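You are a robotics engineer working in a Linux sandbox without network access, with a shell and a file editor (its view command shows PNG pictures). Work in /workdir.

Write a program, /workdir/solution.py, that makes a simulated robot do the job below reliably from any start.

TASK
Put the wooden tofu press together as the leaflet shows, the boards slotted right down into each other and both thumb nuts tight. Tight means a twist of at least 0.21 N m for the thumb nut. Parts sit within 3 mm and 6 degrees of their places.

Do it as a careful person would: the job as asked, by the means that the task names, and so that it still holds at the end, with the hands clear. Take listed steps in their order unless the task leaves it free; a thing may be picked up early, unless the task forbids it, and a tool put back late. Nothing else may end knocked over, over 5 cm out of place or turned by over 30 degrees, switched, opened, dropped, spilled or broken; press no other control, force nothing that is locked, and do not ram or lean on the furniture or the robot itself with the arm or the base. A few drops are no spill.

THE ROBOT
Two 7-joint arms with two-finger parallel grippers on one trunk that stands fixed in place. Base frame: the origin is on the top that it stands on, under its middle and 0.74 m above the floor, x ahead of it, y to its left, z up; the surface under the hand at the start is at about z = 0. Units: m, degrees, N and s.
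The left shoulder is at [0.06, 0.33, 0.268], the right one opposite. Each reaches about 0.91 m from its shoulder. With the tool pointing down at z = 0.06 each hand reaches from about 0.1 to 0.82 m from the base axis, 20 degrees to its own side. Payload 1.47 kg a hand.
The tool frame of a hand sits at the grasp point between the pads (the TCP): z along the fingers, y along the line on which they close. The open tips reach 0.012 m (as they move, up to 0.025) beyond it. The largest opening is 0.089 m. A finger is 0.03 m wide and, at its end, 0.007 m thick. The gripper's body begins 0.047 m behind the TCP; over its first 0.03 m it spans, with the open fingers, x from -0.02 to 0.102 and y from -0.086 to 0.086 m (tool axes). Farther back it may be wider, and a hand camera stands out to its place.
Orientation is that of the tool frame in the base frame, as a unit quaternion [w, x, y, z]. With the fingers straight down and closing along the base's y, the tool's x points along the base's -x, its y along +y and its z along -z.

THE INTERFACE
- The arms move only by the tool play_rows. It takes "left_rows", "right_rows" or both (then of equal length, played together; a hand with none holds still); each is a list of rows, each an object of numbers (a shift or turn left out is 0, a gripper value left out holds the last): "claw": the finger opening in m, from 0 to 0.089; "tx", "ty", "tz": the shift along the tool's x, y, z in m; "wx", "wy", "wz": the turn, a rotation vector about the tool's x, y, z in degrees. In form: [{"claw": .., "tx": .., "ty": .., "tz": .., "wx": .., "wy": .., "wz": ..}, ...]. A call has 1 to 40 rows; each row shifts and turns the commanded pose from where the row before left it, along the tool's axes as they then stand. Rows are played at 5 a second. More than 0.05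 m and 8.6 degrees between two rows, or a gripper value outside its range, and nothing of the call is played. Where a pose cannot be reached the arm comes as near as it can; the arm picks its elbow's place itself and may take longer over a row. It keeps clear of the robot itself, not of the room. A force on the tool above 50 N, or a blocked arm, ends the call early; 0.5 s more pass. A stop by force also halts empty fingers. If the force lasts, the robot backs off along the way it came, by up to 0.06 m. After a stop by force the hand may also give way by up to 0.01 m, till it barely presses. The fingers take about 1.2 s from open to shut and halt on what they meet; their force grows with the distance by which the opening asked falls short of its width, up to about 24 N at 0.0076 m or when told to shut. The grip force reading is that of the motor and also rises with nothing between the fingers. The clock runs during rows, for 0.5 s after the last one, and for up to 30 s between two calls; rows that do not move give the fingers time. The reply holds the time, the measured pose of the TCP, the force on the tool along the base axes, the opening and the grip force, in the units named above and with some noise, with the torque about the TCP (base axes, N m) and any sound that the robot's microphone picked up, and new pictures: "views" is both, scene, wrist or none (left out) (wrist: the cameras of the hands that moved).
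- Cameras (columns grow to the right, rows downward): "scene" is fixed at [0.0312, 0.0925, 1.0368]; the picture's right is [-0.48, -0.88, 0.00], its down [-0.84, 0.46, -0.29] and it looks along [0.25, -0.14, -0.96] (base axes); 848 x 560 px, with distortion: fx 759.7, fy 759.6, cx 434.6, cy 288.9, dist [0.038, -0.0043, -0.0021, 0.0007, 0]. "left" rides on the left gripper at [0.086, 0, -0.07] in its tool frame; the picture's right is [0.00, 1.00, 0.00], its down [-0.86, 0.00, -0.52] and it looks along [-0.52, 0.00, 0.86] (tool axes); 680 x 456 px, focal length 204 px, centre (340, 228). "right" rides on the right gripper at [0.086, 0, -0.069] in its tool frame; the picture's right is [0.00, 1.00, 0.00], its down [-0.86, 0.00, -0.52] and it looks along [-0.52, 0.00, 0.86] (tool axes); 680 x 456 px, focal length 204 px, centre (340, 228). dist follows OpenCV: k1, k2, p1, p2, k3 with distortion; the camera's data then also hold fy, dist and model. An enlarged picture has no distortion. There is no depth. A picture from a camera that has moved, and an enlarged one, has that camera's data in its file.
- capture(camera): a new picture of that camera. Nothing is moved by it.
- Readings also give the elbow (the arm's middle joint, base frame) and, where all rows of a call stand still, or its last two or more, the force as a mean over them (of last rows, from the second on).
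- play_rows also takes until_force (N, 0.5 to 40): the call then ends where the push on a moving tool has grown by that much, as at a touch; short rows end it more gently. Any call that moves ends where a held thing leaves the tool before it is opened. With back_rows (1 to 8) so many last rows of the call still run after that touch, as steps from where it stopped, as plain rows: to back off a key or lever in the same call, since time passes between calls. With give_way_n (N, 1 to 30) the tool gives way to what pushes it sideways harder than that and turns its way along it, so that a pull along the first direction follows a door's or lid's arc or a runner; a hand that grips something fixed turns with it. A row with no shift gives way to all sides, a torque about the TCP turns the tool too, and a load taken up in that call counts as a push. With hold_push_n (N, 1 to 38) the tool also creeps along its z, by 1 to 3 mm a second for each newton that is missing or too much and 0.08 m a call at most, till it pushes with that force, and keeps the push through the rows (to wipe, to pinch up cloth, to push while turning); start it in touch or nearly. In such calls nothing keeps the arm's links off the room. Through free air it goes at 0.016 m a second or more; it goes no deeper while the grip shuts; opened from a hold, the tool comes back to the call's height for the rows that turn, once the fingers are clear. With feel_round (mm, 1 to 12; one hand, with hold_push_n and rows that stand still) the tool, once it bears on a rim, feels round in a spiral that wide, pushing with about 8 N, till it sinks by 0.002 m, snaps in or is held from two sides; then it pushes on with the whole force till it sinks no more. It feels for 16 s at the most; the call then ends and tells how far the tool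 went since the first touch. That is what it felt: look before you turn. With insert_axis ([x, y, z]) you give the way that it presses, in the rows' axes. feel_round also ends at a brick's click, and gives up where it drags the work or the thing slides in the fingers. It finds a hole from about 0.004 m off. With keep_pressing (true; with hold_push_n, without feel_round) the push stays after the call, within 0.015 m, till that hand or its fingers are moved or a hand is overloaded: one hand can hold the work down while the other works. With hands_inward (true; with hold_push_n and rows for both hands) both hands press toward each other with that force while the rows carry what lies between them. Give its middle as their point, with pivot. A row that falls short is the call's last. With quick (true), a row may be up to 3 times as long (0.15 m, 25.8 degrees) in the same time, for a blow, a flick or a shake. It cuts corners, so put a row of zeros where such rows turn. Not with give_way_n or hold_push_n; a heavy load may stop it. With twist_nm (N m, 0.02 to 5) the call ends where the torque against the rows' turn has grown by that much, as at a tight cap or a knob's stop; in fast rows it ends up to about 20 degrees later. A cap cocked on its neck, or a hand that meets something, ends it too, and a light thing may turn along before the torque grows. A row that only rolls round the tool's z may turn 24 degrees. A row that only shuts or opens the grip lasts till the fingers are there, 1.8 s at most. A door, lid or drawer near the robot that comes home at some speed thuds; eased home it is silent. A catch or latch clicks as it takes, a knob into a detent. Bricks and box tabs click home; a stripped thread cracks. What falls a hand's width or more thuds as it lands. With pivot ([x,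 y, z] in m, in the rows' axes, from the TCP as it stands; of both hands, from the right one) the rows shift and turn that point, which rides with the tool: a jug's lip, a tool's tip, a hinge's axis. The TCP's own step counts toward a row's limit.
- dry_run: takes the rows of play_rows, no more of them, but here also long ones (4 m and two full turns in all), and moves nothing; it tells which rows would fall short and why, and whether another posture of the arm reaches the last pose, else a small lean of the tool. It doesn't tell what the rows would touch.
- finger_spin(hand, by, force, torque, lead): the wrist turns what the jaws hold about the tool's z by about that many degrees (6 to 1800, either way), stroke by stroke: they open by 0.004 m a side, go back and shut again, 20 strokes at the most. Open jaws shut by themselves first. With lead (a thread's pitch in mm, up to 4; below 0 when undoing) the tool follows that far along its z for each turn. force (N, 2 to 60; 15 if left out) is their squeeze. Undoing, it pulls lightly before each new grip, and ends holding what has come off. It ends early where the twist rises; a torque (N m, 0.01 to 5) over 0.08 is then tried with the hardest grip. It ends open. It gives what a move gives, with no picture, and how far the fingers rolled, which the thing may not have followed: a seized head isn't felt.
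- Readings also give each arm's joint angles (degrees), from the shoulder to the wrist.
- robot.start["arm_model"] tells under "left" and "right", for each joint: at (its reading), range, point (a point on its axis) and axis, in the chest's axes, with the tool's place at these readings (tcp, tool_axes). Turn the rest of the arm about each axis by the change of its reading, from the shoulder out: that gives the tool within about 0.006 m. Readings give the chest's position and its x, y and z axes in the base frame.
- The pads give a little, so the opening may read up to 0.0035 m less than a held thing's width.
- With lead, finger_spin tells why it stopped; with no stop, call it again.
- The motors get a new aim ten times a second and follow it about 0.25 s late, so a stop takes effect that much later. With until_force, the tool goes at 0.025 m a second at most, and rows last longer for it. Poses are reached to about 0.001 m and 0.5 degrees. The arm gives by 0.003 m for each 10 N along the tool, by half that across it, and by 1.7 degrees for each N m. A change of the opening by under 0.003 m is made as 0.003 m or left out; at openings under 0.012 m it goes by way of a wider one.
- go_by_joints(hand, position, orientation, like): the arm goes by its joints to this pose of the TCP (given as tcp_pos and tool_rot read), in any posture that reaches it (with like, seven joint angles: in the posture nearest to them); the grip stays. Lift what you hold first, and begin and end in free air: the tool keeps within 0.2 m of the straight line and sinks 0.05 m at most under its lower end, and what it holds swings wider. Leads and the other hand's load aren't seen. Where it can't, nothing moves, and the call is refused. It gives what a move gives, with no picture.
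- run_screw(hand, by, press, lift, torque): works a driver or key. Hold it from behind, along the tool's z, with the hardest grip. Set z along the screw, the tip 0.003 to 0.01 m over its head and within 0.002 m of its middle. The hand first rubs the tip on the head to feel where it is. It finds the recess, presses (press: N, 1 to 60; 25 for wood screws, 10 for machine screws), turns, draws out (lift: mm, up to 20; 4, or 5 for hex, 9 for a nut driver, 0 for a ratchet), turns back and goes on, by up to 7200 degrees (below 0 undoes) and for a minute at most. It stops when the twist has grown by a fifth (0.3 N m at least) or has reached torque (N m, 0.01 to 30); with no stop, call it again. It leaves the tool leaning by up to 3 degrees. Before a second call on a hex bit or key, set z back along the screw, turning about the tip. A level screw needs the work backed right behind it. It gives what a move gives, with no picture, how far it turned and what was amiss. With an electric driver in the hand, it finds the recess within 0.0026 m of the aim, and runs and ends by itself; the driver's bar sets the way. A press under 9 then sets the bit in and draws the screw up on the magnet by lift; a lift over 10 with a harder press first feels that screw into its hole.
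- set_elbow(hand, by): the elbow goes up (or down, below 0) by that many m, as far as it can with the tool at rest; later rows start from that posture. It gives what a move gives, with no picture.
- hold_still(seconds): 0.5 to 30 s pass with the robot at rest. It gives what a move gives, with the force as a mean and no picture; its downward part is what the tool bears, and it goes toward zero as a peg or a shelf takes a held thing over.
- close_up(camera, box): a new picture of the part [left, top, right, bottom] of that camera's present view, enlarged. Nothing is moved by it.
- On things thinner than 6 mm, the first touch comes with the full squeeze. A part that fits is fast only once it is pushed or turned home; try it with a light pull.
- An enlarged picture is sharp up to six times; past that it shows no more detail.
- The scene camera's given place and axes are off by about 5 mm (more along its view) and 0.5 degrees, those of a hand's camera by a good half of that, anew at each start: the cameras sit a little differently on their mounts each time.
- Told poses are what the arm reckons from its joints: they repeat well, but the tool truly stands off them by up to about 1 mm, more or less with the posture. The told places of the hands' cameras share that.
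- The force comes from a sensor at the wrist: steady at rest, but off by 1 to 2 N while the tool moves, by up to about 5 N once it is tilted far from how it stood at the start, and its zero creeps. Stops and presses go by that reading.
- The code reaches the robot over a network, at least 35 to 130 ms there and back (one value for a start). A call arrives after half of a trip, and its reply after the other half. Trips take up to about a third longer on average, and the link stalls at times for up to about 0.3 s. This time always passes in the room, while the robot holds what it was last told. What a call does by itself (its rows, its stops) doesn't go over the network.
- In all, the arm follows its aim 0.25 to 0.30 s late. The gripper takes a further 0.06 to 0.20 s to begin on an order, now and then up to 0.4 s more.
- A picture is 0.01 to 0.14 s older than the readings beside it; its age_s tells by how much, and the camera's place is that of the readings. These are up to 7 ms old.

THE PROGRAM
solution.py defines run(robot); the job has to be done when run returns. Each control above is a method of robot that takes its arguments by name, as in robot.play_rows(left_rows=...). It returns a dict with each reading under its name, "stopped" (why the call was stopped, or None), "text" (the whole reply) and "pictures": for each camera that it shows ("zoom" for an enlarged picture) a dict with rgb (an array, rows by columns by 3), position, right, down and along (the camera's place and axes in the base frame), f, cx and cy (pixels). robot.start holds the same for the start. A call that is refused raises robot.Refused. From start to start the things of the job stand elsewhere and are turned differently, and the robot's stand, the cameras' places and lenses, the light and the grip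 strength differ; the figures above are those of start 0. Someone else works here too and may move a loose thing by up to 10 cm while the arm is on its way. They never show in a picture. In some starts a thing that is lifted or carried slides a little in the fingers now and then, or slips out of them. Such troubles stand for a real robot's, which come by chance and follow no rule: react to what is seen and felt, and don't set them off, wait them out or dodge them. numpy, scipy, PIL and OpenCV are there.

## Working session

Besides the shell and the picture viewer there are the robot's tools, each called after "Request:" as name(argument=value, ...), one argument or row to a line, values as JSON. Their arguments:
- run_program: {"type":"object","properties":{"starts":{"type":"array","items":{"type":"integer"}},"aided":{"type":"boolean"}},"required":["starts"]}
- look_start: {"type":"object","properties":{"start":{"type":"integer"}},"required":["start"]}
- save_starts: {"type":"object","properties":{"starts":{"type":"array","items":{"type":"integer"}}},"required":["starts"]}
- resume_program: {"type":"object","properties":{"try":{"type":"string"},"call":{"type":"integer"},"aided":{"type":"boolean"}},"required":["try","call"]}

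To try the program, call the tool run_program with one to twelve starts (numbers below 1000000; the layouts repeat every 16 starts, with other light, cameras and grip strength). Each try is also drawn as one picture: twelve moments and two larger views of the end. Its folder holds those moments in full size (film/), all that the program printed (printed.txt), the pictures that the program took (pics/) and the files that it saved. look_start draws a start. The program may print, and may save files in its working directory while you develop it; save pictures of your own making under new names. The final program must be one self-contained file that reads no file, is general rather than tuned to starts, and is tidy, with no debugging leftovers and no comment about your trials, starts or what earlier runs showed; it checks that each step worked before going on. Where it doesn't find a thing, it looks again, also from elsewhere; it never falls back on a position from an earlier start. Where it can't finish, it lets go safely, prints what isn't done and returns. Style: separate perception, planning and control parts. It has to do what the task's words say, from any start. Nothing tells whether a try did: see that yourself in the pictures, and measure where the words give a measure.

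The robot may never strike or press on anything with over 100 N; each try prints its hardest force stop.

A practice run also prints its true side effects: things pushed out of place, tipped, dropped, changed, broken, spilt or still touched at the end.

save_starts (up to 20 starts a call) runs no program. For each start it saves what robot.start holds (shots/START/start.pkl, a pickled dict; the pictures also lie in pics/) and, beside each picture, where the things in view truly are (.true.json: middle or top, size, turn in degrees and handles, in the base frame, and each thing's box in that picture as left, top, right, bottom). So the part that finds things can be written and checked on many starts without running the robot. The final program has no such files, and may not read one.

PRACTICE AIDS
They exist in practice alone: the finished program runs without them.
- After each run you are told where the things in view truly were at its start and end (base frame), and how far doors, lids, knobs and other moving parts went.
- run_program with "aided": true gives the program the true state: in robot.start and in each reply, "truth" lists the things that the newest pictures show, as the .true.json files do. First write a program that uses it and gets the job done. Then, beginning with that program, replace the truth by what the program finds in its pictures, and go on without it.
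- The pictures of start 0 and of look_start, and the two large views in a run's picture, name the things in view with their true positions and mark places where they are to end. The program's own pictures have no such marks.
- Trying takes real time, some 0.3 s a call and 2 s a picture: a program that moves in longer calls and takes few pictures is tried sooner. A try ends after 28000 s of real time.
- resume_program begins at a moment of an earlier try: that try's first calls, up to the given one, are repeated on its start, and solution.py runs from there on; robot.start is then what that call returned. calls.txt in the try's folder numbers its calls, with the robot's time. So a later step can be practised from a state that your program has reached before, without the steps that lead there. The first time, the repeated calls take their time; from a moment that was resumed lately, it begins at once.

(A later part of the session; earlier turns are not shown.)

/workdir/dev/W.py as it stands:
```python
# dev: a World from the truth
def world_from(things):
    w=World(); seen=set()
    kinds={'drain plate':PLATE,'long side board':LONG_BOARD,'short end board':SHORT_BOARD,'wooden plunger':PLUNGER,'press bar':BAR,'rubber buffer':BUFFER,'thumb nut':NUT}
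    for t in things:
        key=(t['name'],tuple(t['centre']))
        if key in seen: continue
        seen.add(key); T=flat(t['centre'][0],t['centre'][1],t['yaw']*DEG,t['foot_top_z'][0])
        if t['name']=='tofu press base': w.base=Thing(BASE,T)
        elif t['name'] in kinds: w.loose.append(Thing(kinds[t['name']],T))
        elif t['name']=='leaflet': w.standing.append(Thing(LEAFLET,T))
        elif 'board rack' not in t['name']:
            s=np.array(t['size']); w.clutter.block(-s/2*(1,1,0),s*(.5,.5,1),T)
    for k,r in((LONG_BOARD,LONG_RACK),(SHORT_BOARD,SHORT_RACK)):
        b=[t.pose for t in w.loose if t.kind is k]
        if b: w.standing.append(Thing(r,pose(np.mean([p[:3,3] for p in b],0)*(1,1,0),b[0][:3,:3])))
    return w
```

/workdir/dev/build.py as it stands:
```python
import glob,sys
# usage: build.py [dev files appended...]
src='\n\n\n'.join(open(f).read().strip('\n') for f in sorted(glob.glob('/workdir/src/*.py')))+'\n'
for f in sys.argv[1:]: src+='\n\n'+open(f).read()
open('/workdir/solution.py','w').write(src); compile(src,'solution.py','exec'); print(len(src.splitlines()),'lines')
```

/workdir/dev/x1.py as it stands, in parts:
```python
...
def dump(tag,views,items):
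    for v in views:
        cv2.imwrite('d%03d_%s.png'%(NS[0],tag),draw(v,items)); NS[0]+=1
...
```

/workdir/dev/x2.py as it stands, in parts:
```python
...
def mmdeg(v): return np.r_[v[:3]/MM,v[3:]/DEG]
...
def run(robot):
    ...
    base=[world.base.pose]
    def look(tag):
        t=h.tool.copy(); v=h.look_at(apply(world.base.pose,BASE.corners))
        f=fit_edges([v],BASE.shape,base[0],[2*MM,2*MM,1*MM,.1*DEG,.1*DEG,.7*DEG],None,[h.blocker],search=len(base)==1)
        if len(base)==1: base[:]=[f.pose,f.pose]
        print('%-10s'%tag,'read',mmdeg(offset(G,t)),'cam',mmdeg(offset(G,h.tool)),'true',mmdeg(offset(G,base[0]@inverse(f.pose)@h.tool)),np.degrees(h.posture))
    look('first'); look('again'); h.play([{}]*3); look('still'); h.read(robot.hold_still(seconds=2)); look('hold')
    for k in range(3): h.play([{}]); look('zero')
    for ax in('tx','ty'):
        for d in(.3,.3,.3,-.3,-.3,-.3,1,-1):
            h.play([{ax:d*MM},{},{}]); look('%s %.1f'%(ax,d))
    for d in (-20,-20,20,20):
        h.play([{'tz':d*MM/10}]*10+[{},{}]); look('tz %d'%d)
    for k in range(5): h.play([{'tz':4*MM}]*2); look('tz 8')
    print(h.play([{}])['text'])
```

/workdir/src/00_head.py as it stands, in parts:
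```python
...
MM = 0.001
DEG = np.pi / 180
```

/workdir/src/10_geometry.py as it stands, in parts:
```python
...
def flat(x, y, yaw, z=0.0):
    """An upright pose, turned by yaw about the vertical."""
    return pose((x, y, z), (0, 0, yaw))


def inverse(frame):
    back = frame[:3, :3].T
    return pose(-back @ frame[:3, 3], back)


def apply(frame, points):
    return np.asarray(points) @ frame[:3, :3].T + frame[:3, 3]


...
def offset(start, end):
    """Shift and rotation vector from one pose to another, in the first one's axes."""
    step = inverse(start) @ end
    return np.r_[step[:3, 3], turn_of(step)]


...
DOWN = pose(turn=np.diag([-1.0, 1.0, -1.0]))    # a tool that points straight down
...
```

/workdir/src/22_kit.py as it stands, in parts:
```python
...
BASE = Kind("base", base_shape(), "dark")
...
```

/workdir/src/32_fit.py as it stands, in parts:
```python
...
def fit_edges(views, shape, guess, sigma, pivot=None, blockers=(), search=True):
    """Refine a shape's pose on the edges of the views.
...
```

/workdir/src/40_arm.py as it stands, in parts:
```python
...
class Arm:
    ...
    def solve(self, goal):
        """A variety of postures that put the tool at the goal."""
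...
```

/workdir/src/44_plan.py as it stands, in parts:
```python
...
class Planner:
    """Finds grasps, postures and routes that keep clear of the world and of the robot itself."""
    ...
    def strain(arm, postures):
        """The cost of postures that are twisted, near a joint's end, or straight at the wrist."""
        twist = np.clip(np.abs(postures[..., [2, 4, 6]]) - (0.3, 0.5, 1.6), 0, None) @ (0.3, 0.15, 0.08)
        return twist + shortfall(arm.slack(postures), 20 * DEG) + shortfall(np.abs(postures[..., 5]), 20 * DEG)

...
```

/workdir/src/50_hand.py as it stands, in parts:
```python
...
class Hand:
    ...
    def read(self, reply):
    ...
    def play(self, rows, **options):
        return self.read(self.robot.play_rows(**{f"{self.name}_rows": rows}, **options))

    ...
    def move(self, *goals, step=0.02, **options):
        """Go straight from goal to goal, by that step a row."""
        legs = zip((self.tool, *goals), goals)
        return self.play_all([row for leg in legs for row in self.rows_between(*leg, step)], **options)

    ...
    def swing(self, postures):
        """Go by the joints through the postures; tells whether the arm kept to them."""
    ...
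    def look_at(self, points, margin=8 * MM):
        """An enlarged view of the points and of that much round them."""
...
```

```bash
cd /workdir; cat runs/015_start0/printed.txt | cut -c1-200
```

```text
cal left 1.0 [-0.8   1.02 -5.08  0.06  0.14  0.27]
cal right 0.9958677685950413 [ 1.11  1.76 -9.26  0.03 -0.08 -0.12]
== 0 drain plate right cost 1.3
source 1.00 189 [ 0.1  -0.04  0.51  0.    0.    0.45] [0.13 0.05 0.2  0.   0.   0.09]
at grip False [-1.84 -0.2  -6.41  0.17 -0.18  0.28] [ 0.4 -0.2  1.1]
gripped 0.0 17.7 [-1.4 -0.2  9.8] [ -4.74   0.05 -11.87   0.25  -0.59   0.03]
lifted 0.0 stopped in row 3 (right hand): the held thing left the tool; the commanded pose is now the measured one
 held 0.53 61 [-0.19  0.13  3.29 -0.03 -0.14  0.01] base 0.88 494 [ 0.25  0.77  1.26  0.11 -0.04 -0.28]
 err [-2.99  0.36  7.37  0.01  0.49 -0.  ]
 held 0.53 50 [ 1.27 -0.16  5.01  0.03 -0.73 -0.01] base 0.85 477 [ 0.24  0.13  0.02  0.1  -0.06  0.01]
 err [-0.32  0.08  4.99  0.37  0.59 -0.04]
 held 0.31 26 [ 1.25  0.38  2.05 -0.07 -0.17  0.02] base 0.86 455 [-0.19 -0.32  0.07  0.1  -0.06 -0.  ]
 err [ 0.92 -0.47  1.28 -0.34  0.42 -0.02]
 held 0.50 44 [-0.13 -0.2   2.49  0.03 -0.34 -0.01] base 0.87 468 [ 0.23  0.18 -0.14  0.11 -0.03  0.02]
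 err [-0.38  0.34  3.23  0.03  0.15 -0.04]
down False stopped in row 4 (ri [ 0.32  0.17  9.98  0.18  0.24 -0.16] [0.  0.  0.6] 0.0
after: base [-0.35  0.11 -0.24  0.12 -0.05  0.01] part 0.84 [-0.19  0.07 -5.89  0.04 -0.01  0.07]
== 1 long board right cost 1.2
source 0.96 185 [-0.1  -0.3   0.22  0.    0.   -0.05] [0.2  0.07 0.47 0.   0.   0.09]
at grip True [ 0.23  0.14 -0.07  0.07 -0.07 -0.26] [ 0.  -0.1  0.1]
gripped 0.0081 23.8 [0.  0.3 0.3] [ 0.23  0.24  0.03  0.42  0.15 -0.24]
lifted 0.0081 None
 held 0.98 304 [-0.28 -0.19  0.04 -0.31 -0.01  0.17] base 0.93 534 [ 0.19 -0.24  0.76  0.02 -0.07  0.07]
 err [ 0.2  -0.48 16.95 -0.31 -0.04  0.2 ]
 held 0.96 299 [ 0.07 -0.04  0.07 -0.08  0.05 -0.  ] base 0.91 498 [-0.08 -0.41 -0.04  0.   -0.04  0.08]
 err [-0.07 -0.05  0.04  0.04 -0.24 -0.35]
 held 0.94 290 [ 0.06 -0.02 -0.16 -0.08 -0.07  0.  ] base 0.93 506 [-0.08  0.48  0.23  0.01 -0.04 -0.02]
 err [-0.15 -0.01  0.56  0.11  0.28  0.18]
 held 0.93 289 [-0.22 -0.02  0.23 -0.11 -0.14  0.01] base 0.92 498 [-0.17 -0.2  -0.28  0.01 -0.03 -0.  ]
 err [-0.3  -0.21 -0.63 -0.18 -0.07  0.19]
down True  [-0.02 -0.23 13.67 -0.07 -0.04 -0.3 ] [ 0.  -0.1  0.3] 0.0081
 held 0.97 302 [ 0.16 -0.01 -0.07  0.05  0.06 -0.01] base 0.93 493 [ 0.27  0.24  0.01  0.02 -0.04 -0.01]
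 err [ 0.53 -0.06 -0.42 -0.14 -0.16 -0.32]
 held 0.94 292 [-0.09 -0.01  0.07 -0.09 -0.09  0.01] base 0.93 482 [ 0.06  0.05  0.03  0.02 -0.03  0.02]
 err [-0.09  0.06  0.14 -0.07  0.43  0.2 ]
 held 0.96 299 [-0.08 -0.01  0.11 -0.11 -0.06  0.  ] base 0.94 492 [-0.06 -0.05 -0.02  0.02 -0.05 -0.02]
 err [ 0.29 -0.12  0.07 -0.32 -0.01  0.21]
 held 0.96 298 [ 0.06  0.01 -0.1   0.08  0.07 -0.02] base 0.92 488 [ 0.13  0.06 -0.03  0.01 -0.06  0.02]
 err [ 0.55 -0.15 -0.51  0.2  -0.27 -0.32]
down False stopped in row 7 (ri [-0.62  0.84  8.8   0.02  0.13 -0.14] [-0.3  0.2  0.5] 0.0081
after: base [-0.16  0.09 -0.66  0.03 -0.03  0.02] part 0.94 [ 0.27 -0.34  0.44 -0.55  0.26  0.1 ]
== 2 long board right cost 0.0
source 0.95 224 [-0.09 -0.13  0.    0.    0.   -0.06] [0.2  0.07 0.43 0.   0.   0.07]
at grip True [-0.61 -0.23  0.08  0.24  0.34  0.29] [0.3 0.2 0.5]
gripped 0.0081 23.9 [0.2 0.1 0.5] [ 0.4  -0.   -0.02  0.24  0.34  0.29]
lifted 0.0081 None
 held 0.99 302 [-0.08 -0.07  0.49 -0.19 -0.17 -0.27] base 0.92 304 [-0.3   0.23 -0.46 -0.01 -0.05 -0.  ]
 err [ 0.65  1.32 18.3  -0.21 -0.25 -0.08]
 held 0.99 305 [-0.1   0.03  0.1  -0.06  0.01 -0.04] base 0.90 296 [-0.13 -0.18 -0.2  -0.01 -0.03 -0.  ]
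 err [-0.08  0.54  0.3   0.32 -0.09 -0.1 ]
 held 0.99 305 [-0.01 -0.01  0.1  -0.09 -0.05  0.01] base 0.90 295 [ 0.05  0.18 -0.05 -0.   -0.05 -0.03]
 err [-0.52 -1.04  0.35 -0.25  0.1   0.44]
 held 0.99 306 [ 0.01 -0.    0.   -0.11  0.01 -0.  ] base 0.87 279 [ 0.01 -0.02  0.02 -0.01 -0.04  0.1 ]
 err [-0.03 -0.16 -0.17 -0.36  0.09 -0.17]
down True  [ 0.25  0.32 14.13  0.25  0.03 -0.14] [0.3 0.  0.2] 0.0081
 held 0.99 308 [-0.01 -0.    0.05 -0.01 -0.02 -0.02] base 0.92 287 [-0.04 -0.23 -0.05 -0.02 -0.01  0.04]
 err [ 0.28 -0.04  0.23  0.11 -0.02 -0.19]
 held 0.97 301 [ 0.01  0.02  0.02 -0.05  0.01 -0.02] base 0.89 279 [ 0.16 -0.08  0.3   0.01 -0.03  0.02]
 err [-0.42  0.02 -0.07  0.07 -0.04 -0.22]
 held 0.97 301 [ 0.03 -0.01  0.01 -0.02 -0.05  0.  ] base 0.90 284 [-0.22  0.12 -0.18 -0.01 -0.05 -0.09]
 err [ 0.71  0.71  0.63  0.04 -0.01  0.36]
 held 0.97 302 [-0.03  0.01 -0.09 -0.    0.13 -0.01] base 0.88 276 [ 0.16 -0.02 -0.29 -0.02 -0.    0.2 ]
 err [-0.85  0.04  0.33  0.03 -0.1  -0.34]
down False stopped in row 11 (r [-0.21 -0.07  0.93  0.1  -0.09 -0.02] [0.1 0.1 0.4] 0.0081
after: base [-0.21  0.11  0.06 -0.01 -0.04 -0.18] part 0.96 [-0.25 -0.3   0.27 -0.47 -0.02  0.05]
== 3 short board right cost 4.3
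source 0.90 120 [0.13 0.07 0.08 0.   0.   0.26] [0.58 0.07 0.67 0.   0.   0.11]
at grip True [ 0.28  0.33 -0.45 -0.25  0.06  0.02] [-0.1  0.1  0.1]
gripped 0.0081 23.9 [-0.1  0.2  0.4] [ 0.14  0.38 -0.35 -0.25  0.06  0.02]
lifted 0.0081 None
 held 1.00 42 [ 0.19 -0.21 -0.2  -0.   -0.27  0.05] base 0.78 361 [ 0.58 -0.07  0.51  0.    0.   -0.22]
 err [-0.7   0.03 16.17 -0.53 -0.06 -0.26]
 held 0.95 40 [ 0.13 -0.03 -0.01  0.   -0.09 -0.01] base 0.77 313 [-0.3   0.21  0.17  0.01  0.02  0.03]
 err [-0.47 -0.36 -0.64  0.08  0.38  0.19]
 held 0.95 42 [-0.42  0.01  0.09 -0.   -0.33 -0.02] base 0.75 306 [-0.04 -0.1  -0.23 -0.    0.01 -0.07]
 err [-0.65  0.37 -0.12 -0.07  0.27  0.23]
 held 0.95 42 [-0.37 -0.01  0.37 -0.   -0.58 -0.01] base 0.76 313 [0.   0.02 0.19 0.01 0.01 0.01]
 err [-0.67 -0.75 -0.1  -0.07  0.87 -0.29]
down True  [ 0.57  0.3  29.17  0.   -0.25 -0.28] [0.3 0.1 0.4] 0.0081
 held 0.95 40 [ 0.66 -0.02 -0.28  0.    0.77 -0.  ] base 0.76 288 [ 0.06 -0.03 -0.03  0.01  0.03 -0.03]
 err [ 2.01  0.4   0.86  0.02 -1.2  -0.24]
 held 0.97 39 [ 0.02 -0.02 -0.29 -0.    0.28 -0.01] base 0.70 264 [ 0.09 -0.04  0.09  0.02  0.03  0.  ]
 err [-0.05  0.11 -0.21  0.11 -0.1   0.24]
down False stopped in row 22 (r [-0.18 -0.16 -1.1   0.07  0.1   0.2 ] [-0.1  0.3  0.5] 0.0081
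after: base [-0.27 -0.08  0.04  0.    0.01  0.01] part 1.00 [-0.28  0.07 -0.6   0.02 -0.04  0.17]
== 4 short board right cost 2.8
source 0.88 120 [-0.46  0.33  0.08  0.    0.    0.28] [0.58 0.07 0.64 0.   0.   0.11]
at grip True [ 0.06  0.25 -0.05 -0.11 -0.02  0.15] [0.  0.  0.5]
gripped 0.0081 23.4 [0.  0.  0.5] [ 0.7  -0.44 -0.15 -0.11 -0.02  0.15]
lifted 0.0081 None
 held 0.98 43 [ 0.42  0.4  -0.01  0.01 -0.04 -0.12] base 0.84 376 [-0.82 -0.44 -0.34  0.03  0.01 -0.22]
 err [ 1.1   1.1  18.37 -0.02  0.08  0.29]
 held 0.98 43 [ 0.21  0.    0.06  0.   -0.27 -0.  ] base 0.81 318 [ 0.38 -0.04 -0.05  0.   -0.    0.03]
 err [ 0.09 -0.48 -0.72 -0.05  0.39 -0.23]
 held 1.00 44 [ 0.16  0.01  0.33  0.   -0.46 -0.01] base 0.85 336 [-0.05 -0.12 -0.02  0.   -0.    0.03]
 err [-0.02  0.6  -0.06  0.19  0.28  0.24]
 held 1.00 44 [ 0.04 -0.01  0.08  0.   -0.14  0.  ] base 0.83 329 [-0.02 -0.12 -0.09 -0.   -0.01 -0.03]
 err [-0.09 -0.36  0.02  0.04 -0.03 -0.25]
down True  [ 0.42 -0.39 28.28 -0.13  0.02  0.05] [0.2 0.5 0.5] 0.0081
 held 0.95 42 [ 0.07  0.01  0.04  0.   -0.24 -0.01] base 0.76 273 [-0.15  0.04  0.21  0.01  0.   -0.04]
 err [ 0.26 -0.3  -1.17 -0.15  0.29  0.07]
 held 0.95 42 [-0.04  0.03 -0.03  0.    0.21 -0.  ] base 0.81 287 [ 0.01 -0.39  0.    0.    0.01 -0.04]
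 err [-0.82 -0.    0.32 -0.15  0.08  0.11]
 held 0.93 41 [-0.04  0.01  0.08 -0.   -0.01 -0.  ] base 0.78 281 [ 0.01  0.22  0.24  0.01  0.01 -0.02]
 err [ 0.6   0.73 -0.02  0.36 -0.05  0.12]
 held 0.82 36 [-0.16  0.03  0.1  -0.   -0.01 -0.01] base 0.76 270 [ 0.03  0.14 -0.34 -0.    0.01 -0.01]
 err [ 0.2  -0.51  0.26 -0.3  -0.3  -0.3 ]
down True  [-0.3   0.14  0.19 -0.13  0.17  0.13] [-0.7  0.   2.6] 0.0081
after: base [ 0.    0.48 -0.15  0.02  0.01  0.33] part 1.00 [ 0.21  0.16  0.08 -0.01 -0.04  0.06]
== 5 plunger left cost 0.0
source 0.84 208 [ 0.81 -0.09 -0.61  0.    0.    0.26] [0.12 0.05 0.28 0.   0.   0.11]
at grip True [ 0.12  0.23  0.26 -0.16  0.    0.01] [-0.1  0.  -0.4]
gripped 0.0218 24.1 [ 0.1  0.  -0.3] [ 0.12  0.23  0.26 -0.16  0.    0.01]
lifted 0.0218 None
 held 0.82 273 [-0.19 -0.29  0.83  0.07  0.59  0.03] base 0.89 330 [-0.71  0.81  0.    0.05  0.04  0.31]
 err [ 2.45 -1.18 17.87 -0.33 -0.91 -0.05]
 held 0.93 308 [-0.12  0.01  0.04  0.05  0.1   0.  ] base 0.93 342 [0.08 0.04 0.01 0.07 0.06 0.01]
 err [ 0.43 -0.64  0.59 -0.07 -0.34 -0.06]
 held 0.93 309 [-0.02  0.   -0.    0.01  0.06 -0.01] base 0.93 344 [-0.24 -0.19 -0.01  0.07  0.05 -0.02]
 err [-0.81 -0.04  0.2   0.1   0.11 -0.05]
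 held 0.92 306 [ 0.05 -0.02 -0.05  0.   -0.07  0.02] base 0.93 339 [ 0.19  0.09 -0.1   0.07  0.06 -0.01]
 err [ 0.32  0.48 -0.24  0.12  0.13 -0.02]
down True  [-0.51 -0.48 -2.34 -0.18 -0.1  -0.03] [ 0.1  0.4 -0.8] 0.0218
after: base [-0.05  0.25  0.06  0.06  0.06  0.03] part 0.94 [-0.77 -0.54 -2.84 -0.06  0.18 -0.16]
== 6 press bar left cost 0.0
source 0.98 216 [-0.45  0.69 -0.08  0.    0.    0.13] [0.15 0.08 0.32 0.   0.   0.08]
at grip True [-0.43  0.21  0.69 -0.08  0.08  0.1 ] [0.3 0.3 0. ]
gripped 0.0281 23.7 [ 0.8 -0.4  0.5] [-0.33  0.22  0.49 -0.24 -0.09  0.19]
lifted 0.0281 None
 held 0.93 252 [ 0.77 -0.31  0.38  0.03 -0.66 -0.12] base 0.99 264 [0.08 0.3  0.28 0.   0.01 0.  ]
 err [ 0.53 -0.85 18.85 -0.07  0.61  0.1 ]
 held 0.89 257 [-0.97  0.04 -0.58 -0.    0.65  0.05] base 1.00 276 [-0.11 -0.12  0.21 -0.    0.02  0.01]
 err [-1.31 -0.04 -0.65 -0.27 -0.48  0.14]
 held 0.92 265 [-0.42 -0.01 -0.28  0.    0.27  0.02] base 1.00 274 [-0.02 -0.06 -0.24  0.    0.01 -0.  ]
 err [-0.04 -0.26 -0.2   0.13 -0.37  0.1 ]
 held 0.93 270 [ 0.19  0.05 -0.07  0.    0.    0.  ] base 1.00 274 [ 0.03 -0.1   0.02 -0.    0.01 -0.02]
 err [ 0.27  0.63  0.31  0.12 -0.39  0.12]
down True  [-0.3  -0.12 -1.28 -0.23 -0.03 -0.25] [0.  0.4 2.3] 0.0281
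after: base [ 0.06  0.24  0.11  0.07  0.09 -0.01] part 0.92 [-0.36  0.28 -0.92 -0.1  -0.26 -0.33]
== 7 buffer left cost 0.1
source 0.92 197 [-0.03  0.74  0.42  0.    0.    0.  ] [0.2  0.03 0.39 0.   0.   0.  ]
at grip True [ 0.36 -1.29  0.48 -0.16 -0.01 -0.44] [ 0.4  0.3 -0.1]
gripped 0.0192 23.7 [ 0.7  0.6 -0.4] [ 0.13 -1.12  0.48  0.01 -0.16 -0.44]
lifted 0.0192 None
 held 0.63 154 [ 0.3   0.52  0.16 -0.03 -0.37 -0.  ] base 0.85 275 [ 0.57  0.26 -0.15  0.07 -0.01  0.02]
 err [-1.5   1.06 18.79 -0.11  0.46  0.  ]
 held 0.62 149 [-0.01  0.01  0.07 -0.   -0.21 -0.  ] base 0.97 222 [ 0.19 -0.04 -0.16  0.05 -0.01 -0.01]
 err [ 0.05 -0.56 -0.17  0.19  0.11 -0.  ]
 held 0.64 154 [-0.04  0.03  0.07 -0.   -0.14 -0.  ] base 0.97 226 [-0.19  0.14 -0.03  0.06 -0.01  0.03]
 err [-0.36  0.14  1.02  0.18  0.26 -0.  ]
 held 0.63 153 [-0.05 -0.02  0.01 -0.01  0.15  0.  ] base 0.97 221 [ 0.11 -0.24 -0.    0.04 -0.01 -0.02]
 err [-0.38  0.   -0.56 -0.45 -0.23 -0.  ]
down False stopped in row 23 (l [ 0.03  0.11 -0.06  0.13  0.27  0.03] [0.1 0.2 0.2] 0.0211
after: base [ 0.11  0.2  -0.1   0.   -0.01 -0.05] part 0.88 [-0.06 -0.6   0.22  0.1   0.27  0.01]
== 8 buffer right cost 0.4
source 0.90 191 [ 0.04 -0.51  0.74  0.    0.   -0.  ] [0.21 0.04 0.41 0.   0.   0.  ]
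at grip True [-0.04 -0.5  -0.29  0.21 -0.25  0.1 ] [-0.1  0.5  0.5]
gripped 0.0192 23.7 [-0.1  0.6  0.6] [-0.04 -0.5  -0.29  0.21 -0.25  0.1 ]
lifted 0.0192 None
 held 0.59 144 [ 0.57  0.27  0.12 -0.01 -0.39  0.  ] base 0.89 264 [ 0.1   0.2   0.18  0.06  0.01 -0.1 ]
 err [-0.05  0.04 17.4  -0.16  0.68  0.  ]
 held 0.64 157 [ 0.04 -0.09 -0.04  0.02 -0.05  0.  ] base 0.95 211 [-0.05  0.12 -0.01  0.04  0.   -0.05]
 err [ 0.02 -0.24 -0.03  0.18  0.11 -0.  ]
 held 0.65 158 [-0.02 -0.02  0.01 -0.    0.01  0.  ] base 0.92 206 [-0.13 -0.05  0.05  0.04  0.01 -0.02]
 err [-0.49  0.03 -0.06  0.01 -0.34  0.  ]
 held 0.65 158 [ 0.1   0.06 -0.08  0.01 -0.12 -0.  ] base 0.95 214 [-0.06  0.04 -0.03  0.04  0.01  0.01]
 err [ 0.79  0.71  0.39  0.2   0.24 -0.  ]
down False stopped in row 8 (ri [-0.35  0.3  22.39 -0.31 -0.06 -0.02] [ 0.6 -0.5 -0.1] 0.0192
after: base [-0.13  0.08  0.04  0.03  0.    0.15] part 0.87 [-0.27  0.54  0.4  -0.16  0.13 -0.  ]
SWING None [ 34.6  -0.6  -3.5  80.6   0.1  95.2 -15.6] [ 80.   -5.  -80.   45.    0.  130.  -15.3]
== 9 thumb nut left cost 0.2
source 0.66 163 [-0.1   0.4  -0.5   0.    0.    0.43] [0.18 0.04 0.34 0.   0.   0.68]
at grip True [-0.55 -0.15 -0.29  0.16 -0.02  0.  ] [ 0.3  0.6 -0.1]
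gripped 0.0318 24.2 [0.2 0.6 0. ] [-0.55 -0.15 -0.29  0.16 -0.02  0.  ]
lifted 0.0318 None
 held 0.79 330 [ 0.15  0.28  0.37  0.11 -0.14 -0.05] base 0.90 213 [-0.02 -0.21 -0.18  0.   -0.01  0.1 ]
 err [-0.76  0.58 17.47  0.38 -0.02  0.  ]
 held 0.81 336 [-0.06  0.02  0.06  0.11 -0.04 -0.04] base 0.99 185 [ 0.24 -0.1   0.16  0.   -0.01 -0.01]
 err [-0.46  0.51  0.58  0.02  0.2  -0.  ]
 held 0.82 340 [ 0.    0.01 -0.01  0.06  0.02 -0.04] base 0.98 183 [-0.06  0.1  -0.12  0.   -0.01 -0.02]
 err [-0.07 -0.56 -0.1   0.09  0.16 -0.  ]
 held 0.84 348 [-0.    0.01  0.01  0.04  0.01 -0.01] base 0.99 184 [-0.   -0.02 -0.09 -0.   -0.01  0.01]
 err [ 0.06 -0.1  -0.1  -0.02 -0.32 -0.  ]
down False stopped in row 8 (le [-0.29  0.17  7.    0.14  0.34 -0.06] [0.4 0.8 0.4] 0.0318
```

```bash
cd /workdir; python3 - <<'EOF'
s=open('dev/x2.py').read()
a=s.index("    def look(tag):")
s=s[:a]+'''    def look(tag):
        t=h.tool.copy(); v=h.look_at(apply(world.base.pose,BASE.corners))
        f=fit_edges([v],BASE.shape,base[0],[2*MM,2*MM,1*MM,.1*DEG,.1*DEG,.7*DEG],None,[h.blocker],search=len(base)==1)
        if len(base)==1: base[:]=[f.pose,f.pose]
        print('%-10s'%tag,'told',mmdeg(offset(G,h.tool)),'true',mmdeg(offset(G,base[0]@inverse(f.pose)@h.tool)),np.degrees(h.posture))
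    look('first')
    def bob(up=4,**d):
        h.play([dict(d,tz=-up*MM),{}]+[{'tz':2*MM}]*(up//2)+[{}]); look(' '.join('%s%.2f'%(k,v*(1e3 if k[0]=='t' else 1)) for k,v in d.items()) or 'bob%d'%up)
    for k in range(4): bob()
    h.play([{}]*3); look('still')
    for ax in('tx','ty'):
        for d in(.3,.3,.3,-.3,-.3,-.3): bob(**{ax:d*MM})
    for ax in('wx','wy','wz'):
        for d in(.15,.15,.15,-.15,-.15,-.15): bob(**{ax:d})
    for k in range(3): bob(12)
'''
open('dev/x2.py','w').write(s)
EOF
python3 dev/build.py dev/x2.py
```

```text
1195 lines
```

Request:
run_program(
  starts=[0],
  aided=true,
)

```text
start 0: the program ran to its end; ended at 76 s after 83 calls; force stops 0; side effects: none; picture: runs/016_start0/film.png
truly, at the start (base frame, m): tofu press base middle [0.266, 0.01, 0.067], turned 79.0 degrees; drain plate middle [0.169, 0.215, 0.006], turned -87.0 degrees; long side board middle [0.403, -0.149, 0.04], turned 176.0 degrees; short end board middle [0.352, -0.304, 0.035], turned -156.0 degrees; long side board middle [0.4, -0.191, 0.04], turned 176.0 degrees; short end board middle [0.369, -0.342, 0.035], turned -156.0 degrees; wooden plunger middle [0.423, 0.221, 0.029], turned -93.0 degrees; press bar middle [0.451, -0.002, 0.007], turned 95.0 degrees; rubber buffer middle [0.342, 0.241, 0.008], turned 53.0 degrees; rubber buffer middle [0.212, 0.302, 0.008], turned 35.0 degrees; thumb nut middle [0.212, -0.161, 0.009], turned 72.0 degrees; thumb nut middle [0.147, -0.216, 0.009], turned 69.0 degrees; iron pot prong middle [0.345, 0.425, 0.044], turned -180.0 degrees; iron pot prong middle [0.345, 0.465, 0.044], turned -180.0 degrees; leaflet middle [0.606, 0.021, 0.133], turned -91.0 degrees; long board rack middle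 [0.402, -0.17, 0.01], turned -94.0 degrees
truly, at the end (base frame, m): tofu press base middle [0.266, 0.01, 0.067], turned 79.0 degrees; drain plate middle [0.169, 0.215, 0.006], turned -87.0 degrees; long side board middle [0.403, -0.149, 0.04], turned 176.0 degrees; short end board middle [0.352, -0.304, 0.035], turned -156.0 degrees; long side board middle [0.4, -0.191, 0.04], turned 176.0 degrees; wooden plunger middle [0.423, 0.221, 0.029], turned -93.0 degrees; press bar middle [0.451, -0.002, 0.007], turned 95.0 degrees; rubber buffer middle [0.342, 0.241, 0.008], turned 53.0 degrees; rubber buffer middle [0.212, 0.302, 0.008], turned 35.0 degrees; thumb nut middle [0.212, -0.161, 0.009], turned 72.0 degrees; thumb nut middle [0.147, -0.216, 0.009], turned 69.0 degrees; long board rack middle [0.402, -0.17, 0.01], turned -94.0 degrees; leaflet middle [0.606, 0.021, 0.133], turned -91.0 degrees; short board rack middle [0.361, -0.323, 0.01], turned -66.0 degrees; iron pot prong middle [0.345, 0.425, 0.044], turned -180.0 degrees
3   0.2   0.02  0.24] true [ 0.38 -0.53 -0.35  0.17 -0.02  0.23] [ 43.4  -8.9  15.1 138.1   3.1  50.4 -22.4]
wx-0.15    told [ 0.24 -0.35 -0.5   0.22  0.03  0.22] true [ 0.04 -0.64 -0.6   0.18 -0.02  0.23] [ 43.4  -9.   15.1 138.2   3.2  50.5 -22.4]
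wx-0.15    told [ 0.37 -0.17 -0.6   0.22  0.03  0.22] true [ 0.17 -0.52 -0.67  0.19 -0.02  0.23] [ 43.4  -9.   15.1 138.1   3.1  50.5 -22.4]
wy0.15     told [ 0.47 -0.19 -0.4   0.22  0.03  0.22] true [ 0.27 -0.48 -0.47  0.18 -0.02  0.24] [ 43.4  -8.9  15.2 138.1   3.1  50.4 -22.4]
wy0.15     told [ 0.71 -0.04 -0.7   0.06  0.49  0.23] true [ 0.51 -0.36 -0.78  0.02  0.44  0.23] [ 43.4  -9.3  15.1 138.5   3.3  49.9 -22.5]
wy0.15     told [ 0.71 -0.04 -0.5   0.06  0.49  0.22] true [ 0.46 -0.31 -0.55  0.01  0.44  0.22] [ 43.3  -9.2  15.2 138.6   3.3  49.8 -22.5]
wy-0.15    told [ 0.73  0.06 -0.3   0.07  0.48  0.23] true [ 0.52 -0.26 -0.35  0.02  0.44  0.23] [ 43.3  -9.2  15.2 138.5   3.3  49.8 -22.6]
wy-0.15    told [0.41 0.02 0.   0.05 0.49 0.22] true [ 0.26 -0.28 -0.03  0.02  0.45  0.23] [ 43.3  -9.2  15.2 138.6   3.3  49.8 -22.6]
wy-0.15    told [ 0.1  -0.02 -0.4   0.2   0.02  0.2 ] true [-0.08 -0.4  -0.53  0.17 -0.02  0.23] [ 43.2  -9.   15.3 138.2   3.2  50.5 -22.5]
wz0.15     told [ 0.53  0.1  -0.2   0.2   0.02  0.2 ] true [ 0.4  -0.1  -0.24  0.18 -0.02  0.22] [ 43.2  -8.9  15.3 138.1   3.1  50.4 -22.4]
wz0.15     told [ 0.43  0.12 -0.3   0.2   0.02  0.2 ] true [ 0.25 -0.14 -0.3   0.17 -0.02  0.22] [ 43.1  -8.9  15.3 138.1   3.2  50.4 -22.5]
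wz0.15     told [ 0.43  0.12 -0.1   0.19  0.02  0.71] true [ 0.31 -0.15 -0.17  0.14 -0.02  0.71] [ 43.1  -8.9  15.4 138.1   3.1  50.4 -22. ]
wz-0.15    told [ 0.55  0.2  -0.7   0.16  0.02  0.71] true [ 0.38 -0.04 -0.74  0.13 -0.02  0.71] [ 43.   -8.9  15.4 138.1   3.2  50.5 -22. ]
wz-0.15    told [ 0.57  0.3  -0.1   0.19  0.01  0.19] true [ 0.46  0.08 -0.17  0.17 -0.04  0.22] [ 43.   -8.8  15.4 138.1   3.1  50.4 -22.5]
wz-0.15    told [ 0.23  0.16 -0.5   0.19  0.01  0.19] true [ 0.08 -0.03 -0.58  0.17 -0.04  0.2 ] [ 43.   -8.9  15.4 138.1   3.2  50.5 -22.5]
bob12      told [ 0.25  0.26 -0.3   0.2   0.    0.19] true [ 0.16  0.01 -0.44  0.16 -0.05  0.21] [ 42.9  -8.9  15.5 138.1   3.2  50.5 -22.5]
bob12      told [ 0.16  0.28 -0.2   0.19  0.01  0.19] true [ 0.   -0.02 -0.27  0.14 -0.03  0.2 ] [ 42.9  -8.9  15.6 138.2   3.2  50.4 -22.5]
bob12      told [-0.35  0.27 -0.2   0.2  -0.01  0.21] true [-0.12  0.02 -0.2   0.15 -0.03  0.19] [ 42.8  -8.9  15.7 138.2   3.2  50.4 -22.6]
```

```bash
cd /workdir; cat runs/016_start0/printed.txt | cut -c1-200
```

```text
swing True [ 44.74 -15.39  12.71 127.2    3.62  67.87 -23.33] [ 44.3 -15.2  13.1 127.    3.7  68.1 -23.5]
first      told [-0.14 -0.18 -0.3   0.2   0.04  0.24] true [-0.14 -0.18 -0.3   0.2   0.04  0.24] [ 44.   -8.9  14.5 138.2   3.   50.4 -22.4]
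bob4       told [ 0.2  -0.04 -0.5   0.2   0.04  0.24] true [ 0.29 -0.12 -0.35  0.16  0.01  0.23] [ 43.9  -8.9  14.5 138.1   3.   50.4 -22.3]
bob4       told [ 0.08 -0.12 -0.2   0.2   0.03  0.24] true [ 0.12 -0.22 -0.17  0.16  0.01  0.23] [ 43.9  -8.9  14.6 138.2   3.   50.4 -22.3]
bob4       told [-0.12 -0.08 -0.8   0.2   0.03  0.22] true [-0.02 -0.22 -0.72  0.16  0.    0.24] [ 43.9  -9.   14.6 138.2   3.   50.5 -22.4]
bob4       told [ 0.2  -0.04 -0.7   0.2   0.03  0.22] true [ 0.29 -0.12 -0.6   0.16  0.    0.25] [ 43.9  -8.9  14.6 138.1   3.   50.5 -22.4]
still      told [ 0.2  -0.04 -0.8   0.19  0.04  0.23] true [ 0.33 -0.1  -0.67  0.16 -0.01  0.23] [ 43.9  -8.9  14.6 138.1   3.   50.5 -22.4]
tx0.30     told [ 0.31  0.04 -0.5   0.2   0.03  0.22] true [ 0.39 -0.08 -0.42  0.16 -0.01  0.24] [ 43.8  -8.8  14.7 138.1   3.   50.4 -22.4]
tx0.30     told [ 0.68  0.38 -0.5   0.19  0.03  0.24] true [ 0.61 -0.01 -0.7   0.16  0.    0.22] [ 43.8  -8.8  14.7 138.    3.   50.5 -22.3]
tx0.30     told [ 1.23  0.58 -0.5   0.19  0.03  0.24] true [ 1.21  0.15 -0.55  0.16 -0.    0.23] [ 43.8  -8.7  14.7 137.9   3.   50.4 -22.3]
tx-0.30    told [0.68 0.38 0.   0.21 0.02 0.24] true [ 0.67  0.06 -0.11  0.18 -0.    0.22] [ 43.7  -8.7  14.8 138.1   3.   50.4 -22.3]
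tx-0.30    told [ 0.8   0.46 -0.4   0.21  0.03  0.23] true [ 0.77  0.12 -0.48  0.16 -0.    0.22] [ 43.7  -8.8  14.8 138.    3.   50.4 -22.4]
tx-0.30    told [ 0.37  0.34 -0.5   0.2   0.02  0.24] true [ 0.4  -0.04 -0.67  0.16 -0.01  0.23] [ 43.7  -8.9  14.8 138.1   3.1  50.5 -22.4]
ty0.30     told [ 0.25  0.26 -0.1   0.2   0.02  0.24] true [ 0.24 -0.05 -0.15  0.17 -0.    0.23] [ 43.7  -8.9  14.8 138.2   3.1  50.4 -22.4]
ty0.30     told [ 0.37  0.85 -0.4   0.19  0.03  0.24] true [ 0.37  0.43 -0.5   0.15  0.01  0.2 ] [ 43.6  -8.8  14.8 138.1   3.   50.4 -22.4]
ty0.30     told [ 0.37  0.85 -0.6   0.2   0.03  0.24] true [ 0.32  0.43 -0.74  0.15  0.    0.2 ] [ 43.6  -8.9  14.8 138.1   3.1  50.5 -22.5]
ty-0.30    told [ 0.15  0.79 -0.6   0.2   0.02  0.24] true [-0.06  0.31 -0.55  0.16 -0.02  0.22] [ 43.5  -8.9  14.9 138.1   3.1  50.5 -22.5]
ty-0.30    told [ 0.15  0.79 -0.7   0.2   0.03  0.24] true [-0.01  0.33 -0.63  0.16 -0.01  0.23] [ 43.5  -8.9  14.9 138.1   3.1  50.5 -22.5]
ty-0.30    told [ 0.77 -0.25 -0.5   0.2   0.03  0.23] true [ 0.67 -0.58 -0.45  0.17 -0.03  0.23] [ 43.6  -8.8  15.  138.1   3.1  50.4 -22.3]
wx0.15     told [ 0.57 -0.21 -0.6   0.2   0.03  0.24] true [ 0.53 -0.51 -0.53  0.16  0.01  0.22] [ 43.5  -8.9  15.  138.1   3.1  50.4 -22.4]
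wx0.15     told [ 0.47 -0.19 -0.6   0.2   0.03  0.24] true [ 0.43 -0.52 -0.67  0.16 -0.    0.21] [ 43.5  -8.9  15.  138.1   3.1  50.4 -22.4]
wx0.15     told [ 0.37 -0.17 -0.4   0.2   0.03  0.24] true [ 0.28 -0.59 -0.35  0.17 -0.01  0.23] [ 43.5  -8.9  15.1 138.2   3.1  50.4 -22.4]
wx-0.15    told [ 0.47 -0.19 -0.3   0.2   0.02  0.24] true [ 0.38 -0.53 -0.35  0.17 -0.02  0.23] [ 43.4  -8.9  15.1 138.1   3.1  50.4 -22.4]
wx-0.15    told [ 0.24 -0.35 -0.5   0.22  0.03  0.22] true [ 0.04 -0.64 -0.6   0.18 -0.02  0.23] [ 43.4  -9.   15.1 138.2   3.2  50.5 -22.4]
wx-0.15    told [ 0.37 -0.17 -0.6   0.22  0.03  0.22] true [ 0.17 -0.52 -0.67  0.19 -0.02  0.23] [ 43.4  -9.   15.1 138.1   3.1  50.5 -22.4]
wy0.15     told [ 0.47 -0.19 -0.4   0.22  0.03  0.22] true [ 0.27 -0.48 -0.47  0.18 -0.02  0.24] [ 43.4  -8.9  15.2 138.1   3.1  50.4 -22.4]
wy0.15     told [ 0.71 -0.04 -0.7   0.06  0.49  0.23] true [ 0.51 -0.36 -0.78  0.02  0.44  0.23] [ 43.4  -9.3  15.1 138.5   3.3  49.9 -22.5]
wy0.15     told [ 0.71 -0.04 -0.5   0.06  0.49  0.22] true [ 0.46 -0.31 -0.55  0.01  0.44  0.22] [ 43.3  -9.2  15.2 138.6   3.3  49.8 -22.5]
wy-0.15    told [ 0.73  0.06 -0.3   0.07  0.48  0.23] true [ 0.52 -0.26 -0.35  0.02  0.44  0.23] [ 43.3  -9.2  15.2 138.5   3.3  49.8 -22.6]
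wy-0.15    told [0.41 0.02 0.   0.05 0.49 0.22] true [ 0.26 -0.28 -0.03  0.02  0.45  0.23] [ 43.3  -9.2  15.2 138.6   3.3  49.8 -22.6]
wy-0.15    told [ 0.1  -0.02 -0.4   0.2   0.02  0.2 ] true [-0.08 -0.4  -0.53  0.17 -0.02  0.23] [ 43.2  -9.   15.3 138.2   3.2  50.5 -22.5]
wz0.15     told [ 0.53  0.1  -0.2   0.2   0.02  0.2 ] true [ 0.4  -0.1  -0.24  0.18 -0.02  0.22] [ 43.2  -8.9  15.3 138.1   3.1  50.4 -22.4]
wz0.15     told [ 0.43  0.12 -0.3   0.2   0.02  0.2 ] true [ 0.25 -0.14 -0.3   0.17 -0.02  0.22] [ 43.1  -8.9  15.3 138.1   3.2  50.4 -22.5]
wz0.15     told [ 0.43  0.12 -0.1   0.19  0.02  0.71] true [ 0.31 -0.15 -0.17  0.14 -0.02  0.71] [ 43.1  -8.9  15.4 138.1   3.1  50.4 -22. ]
wz-0.15    told [ 0.55  0.2  -0.7   0.16  0.02  0.71] true [ 0.38 -0.04 -0.74  0.13 -0.02  0.71] [ 43.   -8.9  15.4 138.1   3.2  50.5 -22. ]
wz-0.15    told [ 0.57  0.3  -0.1   0.19  0.01  0.19] true [ 0.46  0.08 -0.17  0.17 -0.04  0.22] [ 43.   -8.8  15.4 138.1   3.1  50.4 -22.5]
wz-0.15    told [ 0.23  0.16 -0.5   0.19  0.01  0.19] true [ 0.08 -0.03 -0.58  0.17 -0.04  0.2 ] [ 43.   -8.9  15.4 138.1   3.2  50.5 -22.5]
bob12      told [ 0.25  0.26 -0.3   0.2   0.    0.19] true [ 0.16  0.01 -0.44  0.16 -0.05  0.21] [ 42.9  -8.9  15.5 138.1   3.2  50.5 -22.5]
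bob12      told [ 0.16  0.28 -0.2   0.19  0.01  0.19] true [ 0.   -0.02 -0.27  0.14 -0.03  0.2 ] [ 42.9  -8.9  15.6 138.2   3.2  50.4 -22.5]
bob12      told [-0.35  0.27 -0.2   0.2  -0.01  0.21] true [-0.12  0.02 -0.2   0.15 -0.03  0.19] [ 42.8  -8.9  15.7 138.2   3.2  50.4 -22.6]
```

```bash
cd /workdir; python3 - <<'EOF'
s=open('dev/x2.py').read()
a=s.index("    G=flat(")
s=s[:a]+'''    G=flat(.32,-.1,0,.26)@DOWN
    q=h.arm.solve(G); q=q[Planner.strain(h.arm,q).argmin()]
    h.swing([q]); h.move(G)
    rng=np.random.default_rng(1); log=[]
    def go(tag,rows):
        a=h.tool.copy(); h.play(rows+[{},{}]); d=np.array([[r.get(k,0) for k in('tx','ty','tz','wx','wy','wz')] for r in rows]).sum(0)
        log.append((tag,d,h.tool.copy(),h.posture.copy()))
    go('zero',[{}])
    for ph in range(2):
        for k in range(20): go('creep',[{'tx':.2*MM*(1 if k<10 else -1)}])
        for size in(2,6,20):
            for k in range(8):
                d=rng.uniform(.7,1.3,2)*size*MM*(-1)**k; go('one%d'%size,[{'tx':float(d[0]),'ty':float(d[1])}])
        for k in range(8):
            d=rng.uniform(.7,1.3,2)*6*MM*(-1)**k; go('slow6',[{'tx':float(d[0]/6),'ty':float(d[1]/6)}]*6)
        if ph==0: go('turn',[{'wz':8.}]*5)
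    pickle.dump(log,open('log.pkl','wb'))
'''
open('dev/x3.py','w').write(s)
EOF
python3 dev/build.py dev/x3.py
```

```text
1191 lines
```

Request:
run_program(
  starts=[0],
  aided=true,
)

```text
start 0: the program ran to its end; ended at 150 s after 111 calls; force stops 0; side effects: none; picture: runs/017_start0/film.png
truly, at the start (base frame, m): tofu press base middle [0.266, 0.01, 0.067], turned 79.0 degrees; drain plate middle [0.169, 0.215, 0.006], turned -87.0 degrees; long side board middle [0.403, -0.149, 0.04], turned 176.0 degrees; short end board middle [0.352, -0.304, 0.035], turned -156.0 degrees; long side board middle [0.4, -0.191, 0.04], turned 176.0 degrees; short end board middle [0.369, -0.342, 0.035], turned -156.0 degrees; wooden plunger middle [0.423, 0.221, 0.029], turned -93.0 degrees; press bar middle [0.451, -0.002, 0.007], turned 95.0 degrees; rubber buffer middle [0.342, 0.241, 0.008], turned 53.0 degrees; rubber buffer middle [0.212, 0.302, 0.008], turned 35.0 degrees; thumb nut middle [0.212, -0.161, 0.009], turned 72.0 degrees; thumb nut middle [0.147, -0.216, 0.009], turned 69.0 degrees; iron pot prong middle [0.345, 0.425, 0.044], turned -180.0 degrees; iron pot prong middle [0.345, 0.465, 0.044], turned -180.0 degrees; leaflet middle [0.606, 0.021, 0.133], turned -91.0 degrees; long board rack middle [0.402, -0.17, 0.01], turned -94.0 degrees
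truly, at the end (base frame, m): tofu press base middle [0.266, 0.01, 0.067], turned 79.0 degrees; drain plate middle [0.169, 0.215, 0.006], turned -87.0 degrees; long side board middle [0.403, -0.149, 0.04], turned 176.0 degrees; short end board middle [0.352, -0.304, 0.035], turned -156.0 degrees; long side board middle [0.4, -0.191, 0.04], turned 176.0 degrees; short end board middle [0.369, -0.342, 0.035], turned -156.0 degrees; wooden plunger middle [0.423, 0.221, 0.029], turned -93.0 degrees; press bar middle [0.451, -0.002, 0.007], turned 95.0 degrees; rubber buffer middle [0.342, 0.241, 0.008], turned 53.0 degrees; rubber buffer middle [0.212, 0.302, 0.008], turned 35.0 degrees; thumb nut middle [0.212, -0.161, 0.009], turned 72.0 degrees; thumb nut middle [0.147, -0.216, 0.009], turned 69.0 degrees; long board rack middle [0.402, -0.17, 0.01], turned -94.0 degrees; leaflet middle [0.606, 0.021, 0.133], turned -91.0 degrees; short board rack middle [0.361, -0.323, 0.01], turned -66.0 degrees
```

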